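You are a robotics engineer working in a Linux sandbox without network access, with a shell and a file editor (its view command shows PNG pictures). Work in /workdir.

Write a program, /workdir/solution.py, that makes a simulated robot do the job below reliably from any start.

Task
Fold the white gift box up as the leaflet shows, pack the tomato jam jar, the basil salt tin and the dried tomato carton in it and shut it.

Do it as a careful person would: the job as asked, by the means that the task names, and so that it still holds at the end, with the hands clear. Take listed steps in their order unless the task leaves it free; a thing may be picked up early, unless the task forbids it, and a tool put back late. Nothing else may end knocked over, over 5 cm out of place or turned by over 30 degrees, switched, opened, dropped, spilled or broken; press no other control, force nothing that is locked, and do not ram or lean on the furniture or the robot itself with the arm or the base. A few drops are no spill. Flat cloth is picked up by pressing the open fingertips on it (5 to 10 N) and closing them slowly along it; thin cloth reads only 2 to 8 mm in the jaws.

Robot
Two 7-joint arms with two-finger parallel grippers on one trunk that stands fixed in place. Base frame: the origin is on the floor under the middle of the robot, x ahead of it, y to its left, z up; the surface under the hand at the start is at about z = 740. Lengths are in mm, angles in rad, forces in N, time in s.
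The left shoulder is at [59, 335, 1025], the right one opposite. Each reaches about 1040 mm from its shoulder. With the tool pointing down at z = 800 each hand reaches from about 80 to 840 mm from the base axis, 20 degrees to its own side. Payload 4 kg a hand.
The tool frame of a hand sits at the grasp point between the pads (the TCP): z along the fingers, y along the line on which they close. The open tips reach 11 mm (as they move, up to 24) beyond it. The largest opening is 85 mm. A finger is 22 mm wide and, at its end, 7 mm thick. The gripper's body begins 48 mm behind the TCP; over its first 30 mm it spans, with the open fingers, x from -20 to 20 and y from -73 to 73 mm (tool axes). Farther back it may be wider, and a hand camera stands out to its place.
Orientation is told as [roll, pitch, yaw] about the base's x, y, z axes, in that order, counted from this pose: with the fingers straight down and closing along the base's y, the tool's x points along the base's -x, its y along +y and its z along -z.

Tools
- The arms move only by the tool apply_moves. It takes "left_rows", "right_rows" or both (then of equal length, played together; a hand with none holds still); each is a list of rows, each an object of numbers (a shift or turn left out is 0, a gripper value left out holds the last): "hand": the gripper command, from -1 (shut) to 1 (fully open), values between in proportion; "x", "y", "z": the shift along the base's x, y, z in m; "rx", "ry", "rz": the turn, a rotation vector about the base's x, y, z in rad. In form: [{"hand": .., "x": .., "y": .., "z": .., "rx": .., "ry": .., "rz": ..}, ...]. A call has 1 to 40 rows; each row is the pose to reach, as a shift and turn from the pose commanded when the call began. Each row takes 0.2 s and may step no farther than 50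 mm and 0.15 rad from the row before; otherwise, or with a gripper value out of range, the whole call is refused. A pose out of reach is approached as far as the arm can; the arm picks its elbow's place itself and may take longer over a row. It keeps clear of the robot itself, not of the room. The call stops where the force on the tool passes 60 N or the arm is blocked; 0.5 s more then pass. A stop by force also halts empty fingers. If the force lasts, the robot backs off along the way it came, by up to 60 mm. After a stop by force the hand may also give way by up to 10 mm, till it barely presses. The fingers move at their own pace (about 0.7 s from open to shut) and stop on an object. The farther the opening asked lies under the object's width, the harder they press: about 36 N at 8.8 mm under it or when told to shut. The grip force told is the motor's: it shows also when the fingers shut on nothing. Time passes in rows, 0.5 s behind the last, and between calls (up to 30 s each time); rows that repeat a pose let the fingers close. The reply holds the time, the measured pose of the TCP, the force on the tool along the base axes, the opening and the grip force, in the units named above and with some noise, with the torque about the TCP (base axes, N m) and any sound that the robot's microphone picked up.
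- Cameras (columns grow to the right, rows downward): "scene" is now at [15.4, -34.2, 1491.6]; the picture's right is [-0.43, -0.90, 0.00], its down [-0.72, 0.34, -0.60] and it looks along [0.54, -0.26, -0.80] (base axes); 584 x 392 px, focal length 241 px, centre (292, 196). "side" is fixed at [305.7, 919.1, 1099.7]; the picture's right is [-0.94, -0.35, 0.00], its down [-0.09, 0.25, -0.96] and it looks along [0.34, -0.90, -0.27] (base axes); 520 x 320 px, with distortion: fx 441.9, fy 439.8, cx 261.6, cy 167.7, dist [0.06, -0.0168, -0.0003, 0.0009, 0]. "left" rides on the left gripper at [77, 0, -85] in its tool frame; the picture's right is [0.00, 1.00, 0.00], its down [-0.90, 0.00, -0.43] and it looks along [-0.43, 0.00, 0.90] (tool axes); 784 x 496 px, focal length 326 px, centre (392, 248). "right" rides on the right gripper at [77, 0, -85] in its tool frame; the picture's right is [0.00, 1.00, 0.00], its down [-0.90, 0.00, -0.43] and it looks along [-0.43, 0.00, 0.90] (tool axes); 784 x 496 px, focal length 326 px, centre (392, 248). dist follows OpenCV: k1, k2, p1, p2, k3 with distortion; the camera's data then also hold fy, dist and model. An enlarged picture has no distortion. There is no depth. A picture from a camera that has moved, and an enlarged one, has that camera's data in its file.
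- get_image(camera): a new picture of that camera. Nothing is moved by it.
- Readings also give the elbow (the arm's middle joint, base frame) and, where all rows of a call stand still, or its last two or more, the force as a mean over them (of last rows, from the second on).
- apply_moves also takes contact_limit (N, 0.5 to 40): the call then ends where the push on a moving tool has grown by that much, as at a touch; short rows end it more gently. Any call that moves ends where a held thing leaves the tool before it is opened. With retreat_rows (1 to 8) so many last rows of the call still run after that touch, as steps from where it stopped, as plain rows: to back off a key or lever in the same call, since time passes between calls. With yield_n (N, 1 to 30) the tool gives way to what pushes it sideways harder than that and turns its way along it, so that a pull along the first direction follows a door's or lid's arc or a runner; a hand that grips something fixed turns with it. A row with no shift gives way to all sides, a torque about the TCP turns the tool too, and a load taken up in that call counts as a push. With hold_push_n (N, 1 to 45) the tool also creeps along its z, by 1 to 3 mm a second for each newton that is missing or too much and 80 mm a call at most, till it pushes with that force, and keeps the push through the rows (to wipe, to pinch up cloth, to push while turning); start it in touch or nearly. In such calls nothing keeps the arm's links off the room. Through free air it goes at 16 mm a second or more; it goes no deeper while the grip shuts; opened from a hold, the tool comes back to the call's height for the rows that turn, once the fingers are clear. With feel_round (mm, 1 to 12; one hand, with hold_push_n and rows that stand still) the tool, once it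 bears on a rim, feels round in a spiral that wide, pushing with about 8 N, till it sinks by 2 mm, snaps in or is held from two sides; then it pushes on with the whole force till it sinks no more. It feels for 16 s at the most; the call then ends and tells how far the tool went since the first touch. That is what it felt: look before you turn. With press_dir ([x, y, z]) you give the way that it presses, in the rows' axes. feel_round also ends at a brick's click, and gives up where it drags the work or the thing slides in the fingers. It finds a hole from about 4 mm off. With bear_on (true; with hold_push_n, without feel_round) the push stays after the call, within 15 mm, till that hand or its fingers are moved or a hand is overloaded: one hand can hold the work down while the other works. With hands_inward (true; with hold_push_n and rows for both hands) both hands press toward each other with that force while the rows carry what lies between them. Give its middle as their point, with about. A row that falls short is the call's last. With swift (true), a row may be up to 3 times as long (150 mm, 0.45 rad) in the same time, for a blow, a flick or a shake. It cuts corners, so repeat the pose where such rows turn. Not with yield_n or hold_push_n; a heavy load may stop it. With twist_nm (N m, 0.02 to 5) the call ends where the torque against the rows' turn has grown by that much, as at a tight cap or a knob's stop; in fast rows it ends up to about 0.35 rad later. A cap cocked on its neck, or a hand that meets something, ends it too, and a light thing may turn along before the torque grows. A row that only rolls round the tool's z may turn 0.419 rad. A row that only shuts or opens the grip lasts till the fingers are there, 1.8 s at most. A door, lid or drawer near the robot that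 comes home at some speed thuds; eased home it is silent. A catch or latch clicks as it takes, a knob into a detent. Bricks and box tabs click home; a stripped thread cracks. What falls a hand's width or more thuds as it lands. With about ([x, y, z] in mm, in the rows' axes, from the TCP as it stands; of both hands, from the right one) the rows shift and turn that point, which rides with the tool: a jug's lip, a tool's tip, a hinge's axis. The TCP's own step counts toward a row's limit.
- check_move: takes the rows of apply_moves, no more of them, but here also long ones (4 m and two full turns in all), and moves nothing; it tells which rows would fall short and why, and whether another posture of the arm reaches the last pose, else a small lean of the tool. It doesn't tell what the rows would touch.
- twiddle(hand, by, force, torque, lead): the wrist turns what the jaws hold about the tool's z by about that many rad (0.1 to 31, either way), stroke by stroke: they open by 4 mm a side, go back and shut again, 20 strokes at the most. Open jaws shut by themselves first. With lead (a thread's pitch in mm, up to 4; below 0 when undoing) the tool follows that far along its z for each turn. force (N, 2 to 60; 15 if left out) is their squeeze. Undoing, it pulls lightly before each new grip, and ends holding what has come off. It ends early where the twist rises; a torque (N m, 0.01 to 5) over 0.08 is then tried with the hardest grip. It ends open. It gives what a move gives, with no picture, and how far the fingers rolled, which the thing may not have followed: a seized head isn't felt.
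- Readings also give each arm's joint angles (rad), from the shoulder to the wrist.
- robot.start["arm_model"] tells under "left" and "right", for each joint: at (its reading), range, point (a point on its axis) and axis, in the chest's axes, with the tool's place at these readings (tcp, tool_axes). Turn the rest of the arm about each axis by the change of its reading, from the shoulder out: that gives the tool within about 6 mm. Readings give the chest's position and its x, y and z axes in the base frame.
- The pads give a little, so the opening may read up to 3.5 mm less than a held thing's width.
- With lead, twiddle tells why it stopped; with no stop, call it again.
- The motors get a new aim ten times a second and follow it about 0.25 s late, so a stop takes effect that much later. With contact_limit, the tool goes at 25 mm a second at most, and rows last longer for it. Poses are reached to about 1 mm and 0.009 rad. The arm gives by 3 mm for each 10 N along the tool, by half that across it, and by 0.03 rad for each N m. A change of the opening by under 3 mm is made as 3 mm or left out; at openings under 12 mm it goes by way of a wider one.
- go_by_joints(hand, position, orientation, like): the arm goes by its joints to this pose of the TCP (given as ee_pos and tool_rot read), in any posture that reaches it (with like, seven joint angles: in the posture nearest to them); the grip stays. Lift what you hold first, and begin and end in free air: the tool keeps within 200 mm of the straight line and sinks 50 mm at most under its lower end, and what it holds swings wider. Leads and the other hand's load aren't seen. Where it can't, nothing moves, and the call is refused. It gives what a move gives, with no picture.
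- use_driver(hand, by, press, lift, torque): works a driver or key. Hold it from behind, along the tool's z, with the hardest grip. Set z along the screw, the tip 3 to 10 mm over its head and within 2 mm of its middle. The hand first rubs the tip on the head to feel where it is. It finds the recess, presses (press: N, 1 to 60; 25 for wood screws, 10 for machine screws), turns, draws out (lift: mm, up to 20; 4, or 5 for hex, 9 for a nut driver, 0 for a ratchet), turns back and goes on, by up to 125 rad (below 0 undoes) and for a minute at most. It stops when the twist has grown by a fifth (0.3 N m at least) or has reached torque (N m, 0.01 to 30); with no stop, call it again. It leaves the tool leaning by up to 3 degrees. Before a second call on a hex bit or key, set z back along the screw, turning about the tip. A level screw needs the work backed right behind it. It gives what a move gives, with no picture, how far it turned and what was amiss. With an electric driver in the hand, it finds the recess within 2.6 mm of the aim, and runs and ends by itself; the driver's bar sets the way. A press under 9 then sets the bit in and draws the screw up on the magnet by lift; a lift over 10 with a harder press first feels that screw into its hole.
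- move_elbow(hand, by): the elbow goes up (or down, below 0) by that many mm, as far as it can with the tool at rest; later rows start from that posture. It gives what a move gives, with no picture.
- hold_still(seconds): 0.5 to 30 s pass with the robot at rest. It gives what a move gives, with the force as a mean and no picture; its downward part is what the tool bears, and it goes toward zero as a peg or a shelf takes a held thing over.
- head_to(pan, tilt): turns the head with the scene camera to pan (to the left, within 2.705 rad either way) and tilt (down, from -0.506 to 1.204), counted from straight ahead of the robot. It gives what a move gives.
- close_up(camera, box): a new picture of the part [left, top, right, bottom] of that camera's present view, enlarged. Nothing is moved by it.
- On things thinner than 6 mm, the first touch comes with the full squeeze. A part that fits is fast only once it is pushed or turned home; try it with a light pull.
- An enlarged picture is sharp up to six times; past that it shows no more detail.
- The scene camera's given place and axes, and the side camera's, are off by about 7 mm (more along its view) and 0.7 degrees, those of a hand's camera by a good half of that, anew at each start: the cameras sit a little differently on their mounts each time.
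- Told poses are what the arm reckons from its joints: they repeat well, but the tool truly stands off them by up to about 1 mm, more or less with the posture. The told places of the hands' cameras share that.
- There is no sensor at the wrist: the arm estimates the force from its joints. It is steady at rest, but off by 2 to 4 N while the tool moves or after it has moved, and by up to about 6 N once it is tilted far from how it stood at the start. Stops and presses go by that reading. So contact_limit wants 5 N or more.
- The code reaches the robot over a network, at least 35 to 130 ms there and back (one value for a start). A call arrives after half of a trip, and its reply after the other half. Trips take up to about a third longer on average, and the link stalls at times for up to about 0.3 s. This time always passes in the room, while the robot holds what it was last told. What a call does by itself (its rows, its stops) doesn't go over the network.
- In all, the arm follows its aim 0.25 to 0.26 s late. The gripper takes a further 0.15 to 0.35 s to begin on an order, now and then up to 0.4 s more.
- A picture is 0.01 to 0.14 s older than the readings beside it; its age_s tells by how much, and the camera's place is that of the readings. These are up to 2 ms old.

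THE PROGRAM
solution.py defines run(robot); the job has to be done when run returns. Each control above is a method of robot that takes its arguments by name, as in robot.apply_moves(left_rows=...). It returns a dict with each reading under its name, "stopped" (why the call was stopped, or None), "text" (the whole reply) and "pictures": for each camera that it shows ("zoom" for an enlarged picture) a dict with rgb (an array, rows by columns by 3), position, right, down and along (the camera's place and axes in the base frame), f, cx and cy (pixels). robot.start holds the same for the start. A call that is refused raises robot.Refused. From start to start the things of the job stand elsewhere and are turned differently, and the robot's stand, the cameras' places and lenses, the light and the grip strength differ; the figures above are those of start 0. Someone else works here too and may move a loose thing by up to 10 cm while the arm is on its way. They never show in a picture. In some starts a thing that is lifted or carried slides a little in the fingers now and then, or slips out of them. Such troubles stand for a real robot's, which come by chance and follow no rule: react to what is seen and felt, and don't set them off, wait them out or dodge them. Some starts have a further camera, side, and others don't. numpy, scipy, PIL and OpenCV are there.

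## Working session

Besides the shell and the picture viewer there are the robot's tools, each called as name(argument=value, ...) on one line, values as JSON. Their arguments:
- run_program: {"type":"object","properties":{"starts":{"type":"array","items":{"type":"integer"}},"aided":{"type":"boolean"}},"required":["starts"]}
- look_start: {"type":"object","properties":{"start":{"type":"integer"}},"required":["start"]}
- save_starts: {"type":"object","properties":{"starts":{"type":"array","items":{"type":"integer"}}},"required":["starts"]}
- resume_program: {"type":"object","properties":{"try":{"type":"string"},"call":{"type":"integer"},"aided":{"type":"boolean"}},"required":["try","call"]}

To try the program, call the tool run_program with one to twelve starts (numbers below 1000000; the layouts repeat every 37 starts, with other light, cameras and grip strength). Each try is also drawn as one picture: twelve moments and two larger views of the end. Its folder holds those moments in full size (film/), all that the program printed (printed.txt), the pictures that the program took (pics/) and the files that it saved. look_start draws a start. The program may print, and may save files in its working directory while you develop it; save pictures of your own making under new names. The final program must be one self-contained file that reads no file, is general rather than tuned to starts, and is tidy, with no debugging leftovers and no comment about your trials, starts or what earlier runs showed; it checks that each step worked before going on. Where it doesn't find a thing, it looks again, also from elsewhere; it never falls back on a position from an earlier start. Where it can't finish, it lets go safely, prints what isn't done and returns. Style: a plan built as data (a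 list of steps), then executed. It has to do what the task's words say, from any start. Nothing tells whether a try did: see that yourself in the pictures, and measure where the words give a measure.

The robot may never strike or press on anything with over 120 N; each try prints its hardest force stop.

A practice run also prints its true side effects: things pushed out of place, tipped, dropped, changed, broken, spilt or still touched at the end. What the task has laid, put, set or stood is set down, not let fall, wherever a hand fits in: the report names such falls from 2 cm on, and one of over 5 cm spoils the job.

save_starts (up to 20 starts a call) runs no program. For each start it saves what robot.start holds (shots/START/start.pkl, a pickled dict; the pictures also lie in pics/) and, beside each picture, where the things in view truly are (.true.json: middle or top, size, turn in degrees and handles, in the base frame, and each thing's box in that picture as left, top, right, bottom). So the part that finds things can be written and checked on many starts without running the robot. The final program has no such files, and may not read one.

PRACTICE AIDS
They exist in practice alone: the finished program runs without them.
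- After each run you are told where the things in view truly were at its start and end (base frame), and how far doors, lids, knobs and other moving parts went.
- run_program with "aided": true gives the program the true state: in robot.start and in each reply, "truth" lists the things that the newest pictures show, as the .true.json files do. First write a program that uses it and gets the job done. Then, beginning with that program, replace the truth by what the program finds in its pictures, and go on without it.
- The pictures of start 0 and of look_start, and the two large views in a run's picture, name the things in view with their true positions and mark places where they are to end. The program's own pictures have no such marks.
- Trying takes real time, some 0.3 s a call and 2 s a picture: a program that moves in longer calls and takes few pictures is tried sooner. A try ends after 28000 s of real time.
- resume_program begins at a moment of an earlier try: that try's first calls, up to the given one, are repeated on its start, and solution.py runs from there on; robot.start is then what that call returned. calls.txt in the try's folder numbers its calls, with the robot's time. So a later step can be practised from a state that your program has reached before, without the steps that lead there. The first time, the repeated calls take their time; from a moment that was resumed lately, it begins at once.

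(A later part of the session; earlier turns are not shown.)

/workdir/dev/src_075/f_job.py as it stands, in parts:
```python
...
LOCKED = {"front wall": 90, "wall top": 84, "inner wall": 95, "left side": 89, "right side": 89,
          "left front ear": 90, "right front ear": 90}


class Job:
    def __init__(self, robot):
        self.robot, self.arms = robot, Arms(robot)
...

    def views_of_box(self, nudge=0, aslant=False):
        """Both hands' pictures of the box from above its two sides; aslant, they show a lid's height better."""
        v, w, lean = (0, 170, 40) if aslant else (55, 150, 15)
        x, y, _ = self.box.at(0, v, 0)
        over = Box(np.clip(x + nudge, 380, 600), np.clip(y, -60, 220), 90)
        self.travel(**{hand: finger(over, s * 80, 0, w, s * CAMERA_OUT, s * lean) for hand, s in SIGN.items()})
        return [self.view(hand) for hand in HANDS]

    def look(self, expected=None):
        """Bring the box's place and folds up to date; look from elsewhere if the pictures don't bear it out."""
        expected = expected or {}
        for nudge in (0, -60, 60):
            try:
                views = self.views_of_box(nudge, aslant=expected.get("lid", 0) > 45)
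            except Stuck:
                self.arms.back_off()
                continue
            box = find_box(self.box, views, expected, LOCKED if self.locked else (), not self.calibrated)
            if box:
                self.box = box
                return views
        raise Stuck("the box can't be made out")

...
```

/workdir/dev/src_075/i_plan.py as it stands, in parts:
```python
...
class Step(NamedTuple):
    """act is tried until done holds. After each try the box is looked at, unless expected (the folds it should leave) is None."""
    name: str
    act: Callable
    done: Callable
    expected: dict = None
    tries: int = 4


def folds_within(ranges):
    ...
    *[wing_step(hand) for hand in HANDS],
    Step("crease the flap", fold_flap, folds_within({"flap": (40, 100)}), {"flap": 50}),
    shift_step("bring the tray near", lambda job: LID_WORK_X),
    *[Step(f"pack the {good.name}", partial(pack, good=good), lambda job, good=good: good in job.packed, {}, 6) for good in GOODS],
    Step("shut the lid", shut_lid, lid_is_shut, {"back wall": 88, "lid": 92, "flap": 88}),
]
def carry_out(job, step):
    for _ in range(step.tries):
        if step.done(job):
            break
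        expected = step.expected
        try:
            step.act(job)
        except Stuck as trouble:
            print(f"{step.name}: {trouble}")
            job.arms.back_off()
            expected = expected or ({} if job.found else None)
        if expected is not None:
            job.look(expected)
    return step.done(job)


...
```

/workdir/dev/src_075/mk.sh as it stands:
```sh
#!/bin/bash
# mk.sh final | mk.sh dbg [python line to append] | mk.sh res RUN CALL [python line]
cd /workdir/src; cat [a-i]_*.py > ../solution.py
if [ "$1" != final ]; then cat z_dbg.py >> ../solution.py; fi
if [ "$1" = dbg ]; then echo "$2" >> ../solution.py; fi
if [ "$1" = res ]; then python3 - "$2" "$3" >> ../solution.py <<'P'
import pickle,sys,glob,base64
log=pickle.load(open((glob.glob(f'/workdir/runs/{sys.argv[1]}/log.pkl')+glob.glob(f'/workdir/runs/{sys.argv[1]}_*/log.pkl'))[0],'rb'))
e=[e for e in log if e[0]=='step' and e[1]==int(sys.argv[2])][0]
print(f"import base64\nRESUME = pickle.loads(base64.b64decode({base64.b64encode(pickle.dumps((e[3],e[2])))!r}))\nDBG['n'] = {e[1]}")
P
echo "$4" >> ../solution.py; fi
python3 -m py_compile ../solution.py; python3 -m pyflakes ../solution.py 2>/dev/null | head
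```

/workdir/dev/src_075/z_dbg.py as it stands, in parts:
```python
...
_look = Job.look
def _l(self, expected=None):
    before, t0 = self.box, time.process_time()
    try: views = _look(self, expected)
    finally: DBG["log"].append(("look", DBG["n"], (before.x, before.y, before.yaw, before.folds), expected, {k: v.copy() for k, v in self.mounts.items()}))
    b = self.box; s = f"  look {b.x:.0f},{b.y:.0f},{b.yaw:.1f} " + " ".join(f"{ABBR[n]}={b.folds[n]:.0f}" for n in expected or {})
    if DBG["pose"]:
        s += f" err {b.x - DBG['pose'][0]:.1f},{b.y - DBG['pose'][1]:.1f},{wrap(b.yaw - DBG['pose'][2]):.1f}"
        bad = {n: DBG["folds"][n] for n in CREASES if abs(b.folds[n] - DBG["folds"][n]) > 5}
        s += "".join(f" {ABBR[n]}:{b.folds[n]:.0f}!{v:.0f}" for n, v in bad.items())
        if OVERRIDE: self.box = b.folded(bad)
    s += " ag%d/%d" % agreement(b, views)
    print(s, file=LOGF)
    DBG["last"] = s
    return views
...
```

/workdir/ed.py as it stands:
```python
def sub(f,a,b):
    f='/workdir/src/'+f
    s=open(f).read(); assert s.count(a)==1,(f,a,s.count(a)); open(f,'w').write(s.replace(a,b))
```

View /workdir/v.png

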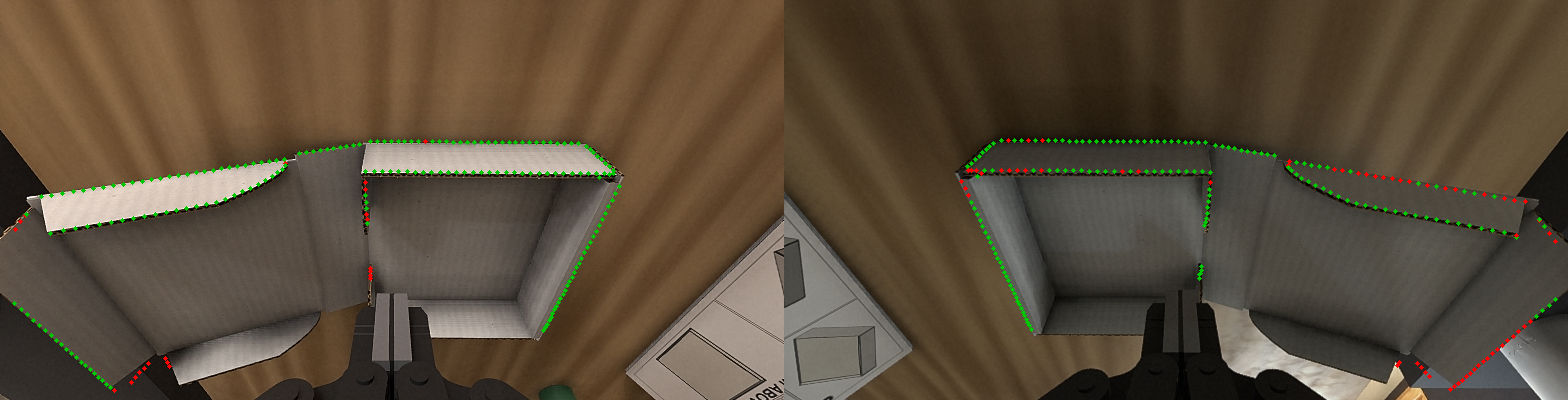

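```bash
cd /workdir/src; PYTHONPATH=/workdir python3 - <<'P'
from ed import sub
sub('f_job.py', '''          "left front ear": 90, "right front ear": 90}
''', '''          "left front ear": 90, "right front ear": 90}

# Outlooks of the hands on the box, as (v, w, lean). A flap's fold shows best from above the lid, a shut lid's height aslant.
OVER_TRAY, OVER_LID, ASLANT = (55, 150, 15), (200, 165, 15), (0, 170, 40)
''')
sub('f_job.py', '''    def views_of_box(self, nudge=0, aslant=False):
        """Both hands' pictures of the box from above its two sides; aslant, they show a lid's height better."""
        v, w, lean = (0, 170, 40) if aslant else (55, 150, 15)
''', '''    def views_of_box(self, outlook=OVER_TRAY, nudge=0):
        """Both hands' pictures of the box from above its two sides."""
        v, w, lean = outlook
''')
sub('f_job.py', '''    def look(self, expected=None):''', '''    def look(self, expected=None, outlook=OVER_TRAY):''')
sub('f_job.py', '''self.views_of_box(nudge, aslant=expected.get("lid", 0) > 45)''', '''self.views_of_box(outlook, nudge)''')
sub('i_plan.py', '''    tries: int = 4
''', '''    tries: int = 4
    outlook: tuple = OVER_TRAY
''')
sub('i_plan.py', '''{"flap": 50}),''', '''{"flap": 50}, tries=6, outlook=OVER_LID),''')
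sub('i_plan.py', '''"lid": 92, "flap": 88}),''', '''"lid": 92, "flap": 88}, outlook=ASLANT),''')
sub('i_plan.py', '''job.look(expected)''', '''job.look(expected, step.outlook)''')
sub('z_dbg.py', '''def _l(self, expected=None):''', '''def _l(self, expected=None, outlook=OVER_TRAY):''')
sub('z_dbg.py', '''_look(self, expected)''', '''_look(self, expected, outlook)''')
P
grep "right wing" ../runs/074_start2225/steps.txt
N=$(grep "right wing" ../runs/074_start2225/steps.txt | cut -d' ' -f1); ./mk.sh res 074_start2225 $N 'OVERRIDE=False; UNTIL="bring the tray near"
_i=[s.name for s in PLAN].index("crease the flap")
PLAN.insert(_i, Step("look at flat flap", lambda j: DBG.update(seen=1), lambda j: DBG.get("seen"), {"flap":50}, outlook=OVER_LID))'
```

```text
239 t=482 ase the right wing x1  look 565,172,90.8 RW=94 err -0.4,1.1,0.8 ag373/442
```

resume_program(try="runs/074_start2225", call=239, aided=true)

```text
start 2225: the program ran to its end; ended at 696 s after 87 calls; force stops 0; side effects: none; picture: runs/076_start2225/film.png
truly, at the start (base frame, mm): white gift box middle [590.0, 85.0, 741.0], turned 25.0 degrees; tomato jam jar middle [505.0, -100.0, 759.0], turned -86.0 degrees; white gift box inside top [589.0, 86.0, 743.0], turned 25.0 degrees; basil salt tin middle [596.0, -158.0, 753.0], turned 126.0 degrees; dried tomato carton middle [727.0, -184.0, 753.0], turned 127.0 degrees; white gift box back wall middle [545.0, 181.0, 741.0], turned to -0.0 degrees (shut 90.0, open 0.0); white gift box left back ear middle [445.0, 133.0, 741.0], turned to 0.0 degrees (shut 90.0, open 0.0); white gift box left side middle [489.0, 38.0, 741.0], turned to 0.0 degrees (shut 90.0, open 0.0); white gift box left front ear middle [535.0, -59.0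, 741.0], turned to -0.0 degrees (shut 90.0, open 0.0); white gift box lid middle [502.0, 272.0, 741.0], turned to 0.0 degrees (shut 90.0, open 0.0); white gift box right back ear middle [645.0, 227.0, 741.0], turned to 0.0 degrees (shut 90.0, open 0.0); white gift box left lid wing middle [410.0, 232.0, 741.0], turned to 0.0 degrees (shut 90.0, open 0.0); white gift box right side middle [690.0, 132.0, 741.0], turned to 0.0 degrees (shut 90.0, open 0.0); white gift box front wall middle [635.0, -11.0, 741.0], turned to -0.0 degrees (shut 90.0, open 0.0); white gift box wall top middle [646.0, -36.0, 741.0], turned to -0.0 degrees (shut 90.0, open 0.0); white gift box right lid wing middle [592.0, 317.0, 741.0], turned to 0.0 degrees (shut 90.0, open 0.0)
truly, at the end (base frame, mm): white gift box middle [565.0, 171.0, 741.0], turned 90.0 degrees; tomato jam jar middle [505.0, -100.0, 759.0], turned -86.0 degrees; white gift box inside top [564.0, 171.0, 743.0], turned 90.0 degrees; basil salt tin middle [596.0, -158.0, 753.0], turned 126.0 degrees; dried tomato carton middle [727.0, -184.0, 753.0], turned 127.0 degrees; white gift box left lid wing middle [374.0, 90.0, 809.0], turned to 92.7 degrees (shut 90.0, open 0.0); white gift box right lid wing middle [373.0, 252.0, 809.0], turned to 92.8 degrees (shut 90.0, open 0.0); white gift box lid middle [369.0, 171.0, 791.0], turned to -1.3 degrees (shut 90.0, open 0.0); white gift box lid flap middle [281.0, 170.0, 828.0], turned to 0.3 degrees (shut 90.0, open 0.0); white gift box left back ear middle [487.0, 111.0, 766.0], turned to 89.8 degrees (shut 90.0, open 0.0); white gift box right back ear middle [487.0, 231.0, 766.0], turned to 89.2 degrees (shut 90.0, open 0.0); white gift box back wall middle [462.0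, 171.0, 751.0], turned to 24.1 degrees (shut 90.0, open 0.0); white gift box left side middle [566.0, 85.0, 766.0], turned to 89.7 degrees (shut 90.0, open 0.0); white gift box right side middle [565.0, 258.0, 766.0], turned to 88.9 degrees (shut 90.0, open 0.0); white gift box wall top middle [644.0, 171.0, 790.0], turned to 82.2 degrees (shut 90.0, open 0.0); white gift box left front ear middle [644.0, 114.0, 766.0], turned to 89.6 degrees (shut 90.0, open 0.0)
truly, parts that move: white gift box back wall turns from 90 (shut) to 0 (open) degrees: -0 at the start, -1.3 to 85.5 on the way, 24.1 at the end; white gift box left back ear turns from 90 (shut) to 0 (open) degrees: 0 at the start, -71.5 to 172 on the way, 89.8 at the end; white gift box left side turns from 90 (shut) to 0 (open) degrees: 0 at the start, 0 to 159.9 on the way, 89.7 at the end; white gift box left front ear turns from 90 (shut) to 0 (open) degrees: -0 at the start, -71.5 to 165.3 on the way, 89.6 at the end; white gift box lid turns from 90 (shut) to 0 (open) degrees: 0 at the start, -1.3 to 2.9 on the way, -1.3 at the end; white gift box right back ear turns from 90 (shut) to 0 (open) degrees: 0 at the start, -75 to 172 on the way, 89.2 at the end; white gift box left lid wing turns from 90 (shut) to 0 (open) degrees: 0 at the start, 0 to 172 on the way, 92.7 at the end; white gift box right side turns from 90 (shut) to 0 (open) degrees: 0 at the start, 0 to 160.6 on the way, 88.9 at the end
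crease the flap: the fingertip isn't on the panel's edge
crease the flap: the fingertip isn't on the panel's edge
crease the flap: the fingertip isn't on the panel's edge
crease the flap: the fingertip isn't on the panel's edge
crease the flap: the fingertip isn't on the panel's edge
Not done: crease the flap; bring the tray near
```

```bash
cd /workdir; cut -c1-190 runs/076_start2225/moves.txt | head -48; grep -A28 "== crease the flap" runs/074_start2225/moves.txt | cut -c1-170 | head -14
```

```text
== look at flat flap
240 t=484.0 views_of_box:681 L[80.5,183.9,165.0] e0.7 f[0,-1,1] R[-79.6,185.9,164.9] e0.6 f[-2,0,2] elb-153 box565,171,90,0 WT=82 LID=-1 LW=93 RW=93
  look 563,173,90.7 FL=36 err -1.9,1.9,0.7 FL:36!0 ag401/489
== crease the flap
244 t=495.4 fold_flap:1041 L[0.7,177.4,51.6] e0.9 f[1,-1,2] R[0.8,351.1,13.0] e0.8 f[0,2,1] elb-103 box565,171,90,0 IW=97
245 t=497.2 fold_flap:1042 L[1.0,185.1,11.5] e1.1 f[-1,-2,2] R[0.9,350.9,13.3] e0.9 f[0,1,1] elb-103 box565,171,90,18
246 t=498.7 press:593 L[1.0,184.8,6.0] e9.1 f[2,2,24] R[0.8,351.1,13.4] e0.9 f[0,2,1] elb-103 box564,171,90,21
247 t=500.1 press:599 L[1.1,184.8,5.6] e17.2 f[3,0,42] R[0.8,351.3,13.5] e1.0 f[0,1,1] elb-103 box564,171,90,21
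248 t=502.4 lift_edge:824 L[1.1,184.8,5.6] e17.2 f[3,1,42] R[0.9,313.6,25.1] e0.9 f[-1,2,0] elb-120 box564,171,90,21
249 t=505.0 fold_flap:1045 L[1.1,184.8,5.6] e17.2 f[3,1,41] R[1.0,285.8,31.0] e1.1 f[-2,1,1] elb-118 box564,171,90,21
250 t=506.0 fold_flap:1047 L[1.1,184.8,5.6] e17.2 f[3,1,42] R[1.1,285.7,31.2] e1.3 f[-2,1,0] elb-118 box564,171,90,21
251 t=508.1 fold_flap:1048 L[1.1,184.8,5.6] e17.2 f[3,0,42] R[0.8,325.5,32.1] e0.8 f[-1,-2,1] elb-109 box564,171,90,21
252 t=511.3 fold_flap:1049 L[0.8,176.5,52.3] e0.9 f[0,0,0] R[0.9,325.0,32.0] e1.0 f[-1,-2,1] elb-109 box564,171,90,13
254 t=522.0 views_of_box:681 L[80.6,182.0,165.3] e0.8 f[0,-2,1] R[-79.1,183.8,164.3] e1.4 f[-2,0,1] elb-150 box565,171,90,0
  look 563,173,90.7 FL=33 err -1.7,1.9,0.7 FL:33!0 ag421/485
258 t=533.3 fold_flap:1041 L[1.1,175.8,54.9] e1.3 f[0,-1,2] R[0.4,351.3,12.9] e0.5 f[-1,1,1] elb-102 box565,171,90,0
259 t=535.2 fold_flap:1042 L[0.6,185.3,11.3] e1.0 f[-1,-1,2] R[0.4,351.1,13.2] e0.5 f[-1,1,1] elb-102 box565,171,90,20
260 t=536.6 press:593 L[0.8,184.5,6.1] e9.2 f[3,1,24] R[0.3,351.4,13.3] e0.6 f[-1,1,1] elb-102 box564,171,90,23
261 t=538.0 press:599 L[0.8,184.5,5.8] e17.6 f[4,1,42] R[0.3,351.5,13.4] e0.7 f[-1,1,1] elb-102 box564,171,90,23
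262 t=539.5 lift_edge:834 L[0.8,184.5,5.8] e17.6 f[4,1,42] R[0.8,341.8,22.9] e1.2 f[0,1,-1] elb-109 box564,171,90,23
263 t=541.7 lift_edge:836 L[0.8,184.5,5.8] e17.6 f[4,1,42] R[0.4,313.1,14.9] e0.6 f[0,2,1] elb-113 box564,171,90,23
264 t=543.2 back_off:642 L[0.8,184.3,6.4] e0.6 f[-1,-1,5] R[1.5,313.0,15.3] e1.2 f[0,1,1] elb-112 box564,171,90,23
265 t=544.2 back_off:642 L[0.8,184.4,6.4] e0.6 f[-1,-1,5] R[1.4,313.0,15.2] e1.0 f[0,2,1] elb-112 box564,171,90,23
266 t=546.2 back_off:642 L[12.4,168.5,51.8] e0.9 f[-1,-1,0] R[-8.8,308.5,64.5] e1.5 f[-1,1,0] elb-144 box565,171,90,7
268 t=556.7 views_of_box:681 L[80.1,183.0,164.8] e0.8 f[2,-2,0] R[-79.1,184.0,165.3] e1.3 f[-1,1,0] elb-149 box565,171,90,0 BW=23
  look 563,173,90.6 FL=33 err -1.7,1.8,0.6 FL:33!0 ag425/493
272 t=568.0 fold_flap:1041 L[0.9,175.7,56.3] e1.2 f[0,-2,1] R[0.6,351.1,13.1] e0.7 f[-1,0,0] elb-102 box565,171,90,0
273 t=569.9 fold_flap:1042 L[1.2,185.0,11.6] e1.3 f[0,-1,3] R[0.6,351.0,13.4] e0.7 f[-1,0,0] elb-103 box565,171,90,20
274 t=571.3 press:593 L[1.4,184.7,6.0] e9.2 f[4,2,25] R[0.6,351.2,13.5] e0.8 f[-1,0,0] elb-103 box564,171,90,23
275 t=572.8 press:599 L[1.4,184.8,5.7] e17.4 f[6,1,44] R[0.5,351.3,13.5] e0.8 f[-1,0,0] elb-103 box564,171,90,23
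276 t=574.2 lift_edge:834 L[1.4,184.8,5.7] e17.4 f[5,1,43] R[0.6,341.6,22.3] e0.7 f[-1,1,0] elb-109 box564,171,90,23
277 t=576.6 lift_edge:836 L[1.4,184.8,5.7] e17.4 f[5,1,43] R[0.9,313.2,15.3] e1.0 f[1,0,0] elb-112 box564,171,90,23
278 t=578.0 back_off:642 L[1.4,184.7,6.6] e0.9 f[-1,-1,5] R[1.1,312.9,15.2] e0.4 f[1,1,0] elb-112 box564,171,90,23
279 t=579.1 back_off:642 L[1.5,184.7,6.7] e1.0 f[-2,-1,5] R[1.0,312.8,15.2] e0.4 f[1,1,0] elb-112 box564,171,90,23
280 t=581.1 back_off:642 L[13.1,168.1,51.7] e1.2 f[-1,0,-1] R[-8.8,308.1,64.7] e1.3 f[-1,1,-1] elb-144 box565,171,90,8
282 t=591.8 views_of_box:681 L[80.6,182.7,164.7] e0.8 f[1,-1,2] R[-79.2,184.0,165.3] e1.0 f[-1,0,0] elb-153 box565,171,90,0
  look 564,173,90.7 FL=32 err -1.5,1.9,0.7 FL:32!0 ag410/492
286 t=603.1 fold_flap:1041 L[0.6,175.0,56.6] e0.8 f[-1,-1,2] R[1.1,350.8,12.9] e1.1 f[-1,1,2] elb-102 box565,171,90,0
287 t=604.9 fold_flap:1042 L[0.9,184.6,11.7] e1.0 f[0,0,2] R[1.0,350.7,13.3] e1.1 f[-1,1,2] elb-102 box565,171,90,20
288 t=606.4 press:593 L[0.8,184.4,5.8] e8.9 f[2,3,24] R[1.0,350.9,13.4] e1.1 f[-1,1,2] elb-102 box565,171,90,24
289 t=607.8 press:599 L[0.8,184.3,5.5] e16.6 f[3,2,42] R[0.9,351.0,13.4] e1.0 f[-1,1,2] elb-102 box565,171,90,24
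290 t=609.2 lift_edge:834 L[0.8,184.3,5.5] e16.6 f[3,2,43] R[1.1,341.3,21.9] e1.1 f[-2,1,0] elb-109 box565,171,90,24
291 t=611.5 lift_edge:836 L[0.8,184.3,5.5] e16.6 f[3,2,43] R[0.7,313.4,14.2] e1.0 f[-1,1,2] elb-114 box565,171,90,24
292 t=612.9 back_off:642 L[0.8,184.4,6.2] e0.9 f[-1,0,6] R[1.7,313.0,14.6] e1.1 f[-2,1,1] elb-113 box565,171,90,24
293 t=613.9 back_off:642 L[0.8,184.4,6.2] e0.9 f[-1,0,6] R[1.8,313.0,14.7] e1.2 f[-1,1,1] elb-113 box565,171,90,24
294 t=616.0 back_off:642 L[12.4,168.1,51.5] e0.9 f[-1,-1,0] R[-8.5,308.2,63.3] e1.5 f[-1,0,1] elb-143 box565,171,90,8
296 t=626.4 views_of_box:681 L[80.7,182.8,164.8] e0.9 f[0,-1,0] R[-78.9,184.0,165.6] e1.6 f[-2,1,1] elb-151 box565,171,90,0
  look 564,173,90.6 FL=32 err -1.5,1.6,0.6 FL:32!0 ag431/484
== crease the flap
241 t=493.2 fold_flap:1036 L[0.9,177.9,50.6] e1.0 f[0,-1,1] R[1.0,350.9,13.4] e1.1 f[-2,1,1] elb-111 box565,171,90,0
242 t=495.1 fold_flap:1037 L[1.2,184.9,11.3] e1.4 f[0,-1,2] R[1.0,350.7,13.6] e1.2 f[-2,0,1] elb-111 box565,171,90,18
243 t=496.5 press:593 L[1.4,185.1,6.0] e9.2 f[2,2,24] R[0.9,351.0,13.7] e1.1 f[-1,0,1] elb-111 box564,171,90,21
244 t=497.9 press:599 L[1.4,185.0,5.6] e17.2 f[5,1,43] R[0.9,351.1,13.8] e1.2 f[-2,0,1] elb-111 box564,171,90,21
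245 t=499.6 lift_edge:829 L[1.4,185.0,5.6] e17.2 f[5,1,43] R[0.5,343.6,1.8] e5.3 f[-3,4,9] elb-108 box564,171,90,21
246 t=501.4 lift_edge:831 L[1.4,185.0,5.6] e17.2 f[5,0,43] R[2.2,334.2,1.5] e17.0 f[-4,22,11] elb-114 box564,171,90,21
247 t=502.5 lift_edge:839 L[0.8,184.2,5.6] e17.3 f[5,0,42] R[2.0,333.0,1.9] e18.4 f[-1,24,6] elb-114 box565,171,90,21
248 t=503.3 lift_edge:839 L[0.8,183.6,5.7] e17.5 f[4,-1,42] R[1.9,332.5,2.0] e19.1 f[-1,24,5] elb-115 box566,171,90,21
249 t=504.4 lift_edge:839 L[0.9,182.3,5.5] e17.7 f[4,-2,42] R[1.2,331.3,2.5] e18.5 f[0,24,1] elb-116 box567,171,90,21
250 t=505.2 lift_edge:839 L[0.7,181.6,5.7] e18.0 f[3,-4,41] R[1.1,330.4,4.4] e19.1 f[-1,25,1] elb-117 box568,171,90,21 FL=4
251 t=506.0 lift_edge:839 L[0.7,181.3,5.7] e18.1 f[3,-3,41] R[1.4,329.8,6.4] e19.6 f[-1,25,1] elb-118 box568,171,90,21 FL=7
252 t=506.9 lift_edge:841 L[0.7,181.2,5.7] e18.2 f[2,-3,41] R[1.3,329.6,7.8] e19.9 f[-1,25,1] elb-119 box568,171,90,21 FL=8
253 t=507.7 lift_edge:841 L[0.7,181.1,5.7] e18.2 f[2,-4,41] R[1.1,329.4,9.0] e20.2 f[-1,25,1] elb-120 box568,171,90,21 FL=10
```

```bash
cd /workdir; ls; ls src dev; diff -r src dev/src_075; wc -l src/*.py
```

```text
__pycache__
dev
ed.py
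geo.py
pics
prof.py
rect.py
runs
sheet075.png
sheet27.png
shots
solution.py
src
start0
summ.py
t1.py
t2.py
t3.py
t4.py
t5.py
t6.py
t_col.py
t_flat.py
t_goods.py
t_goods2.py
tl.py
tl_add.py
topm.py
v.png
dev:
dbg.py
e1.py
e10.py
e11.py
e12.py
e2.py
e3.py
e4.py
e5.py
e6.py
e7.py
e8.py
e9.py
lib.py
mk.sh
ops.py
ops_ok47.py
roll_exp.py
roll_ok.py
sol_054.py
solution_075.py
src_054
src_057
src_060
src_065
src_068
src_074
src_075

src:
a_head.py
b_model.py
c_see.py
d_goods.py
e_arms.py
f_job.py
g_fold.py
h_pack.py
i_plan.py
mk.sh
x_exp.py
z_dbg.py
diff -r src/f_job.py dev/src_075/f_job.py
8,10d7
< # Outlooks of the hands on the box, as (v, w, lean). A flap's fold shows best from above the lid, a shut lid's height aslant.
< OVER_TRAY, OVER_LID, ASLANT = (55, 150, 15), (200, 165, 15), (0, 170, 40)
< 
34,36c31,33
<     def views_of_box(self, outlook=OVER_TRAY, nudge=0):
<         """Both hands' pictures of the box from above its two sides."""
<         v, w, lean = outlook
---
>     def views_of_box(self, nudge=0, aslant=False):
>         """Both hands' pictures of the box from above its two sides; aslant, they show a lid's height better."""
>         v, w, lean = (0, 170, 40) if aslant else (55, 150, 15)
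42c39
<     def look(self, expected=None, outlook=OVER_TRAY):
---
>     def look(self, expected=None):
47c44
<                 views = self.views_of_box(outlook, nudge)
---
>                 views = self.views_of_box(nudge, aslant=expected.get("lid", 0) > 45)
diff -r src/i_plan.py dev/src_075/i_plan.py
12d11
<     outlook: tuple = OVER_TRAY
59c58
<     Step("crease the flap", fold_flap, folds_within({"flap": (40, 100)}), {"flap": 50}, tries=6, outlook=OVER_LID),
---
>     Step("crease the flap", fold_flap, folds_within({"flap": (40, 100)}), {"flap": 50}),
62c61
<     Step("shut the lid", shut_lid, lid_is_shut, {"back wall": 88, "lid": 92, "flap": 88}, outlook=ASLANT),
---
>     Step("shut the lid", shut_lid, lid_is_shut, {"back wall": 88, "lid": 92, "flap": 88}),
78c77
<             job.look(expected, step.outlook)
---
>             job.look(expected)
diff -r src/z_dbg.py dev/src_075/z_dbg.py
49c49
< def _l(self, expected=None, outlook=OVER_TRAY):
---
> def _l(self, expected=None):
51c51
<     try: views = _look(self, expected, outlook)
---
>     try: views = _look(self, expected)
   55 src/a_head.py
  132 src/b_model.py
  179 src/c_see.py
   88 src/d_goods.py
  188 src/e_arms.py
   76 src/f_job.py
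  387 src/g_fold.py
  171 src/h_pack.py
   93 src/i_plan.py
    3 src/x_exp.py
   94 src/z_dbg.py
 1466 total
```

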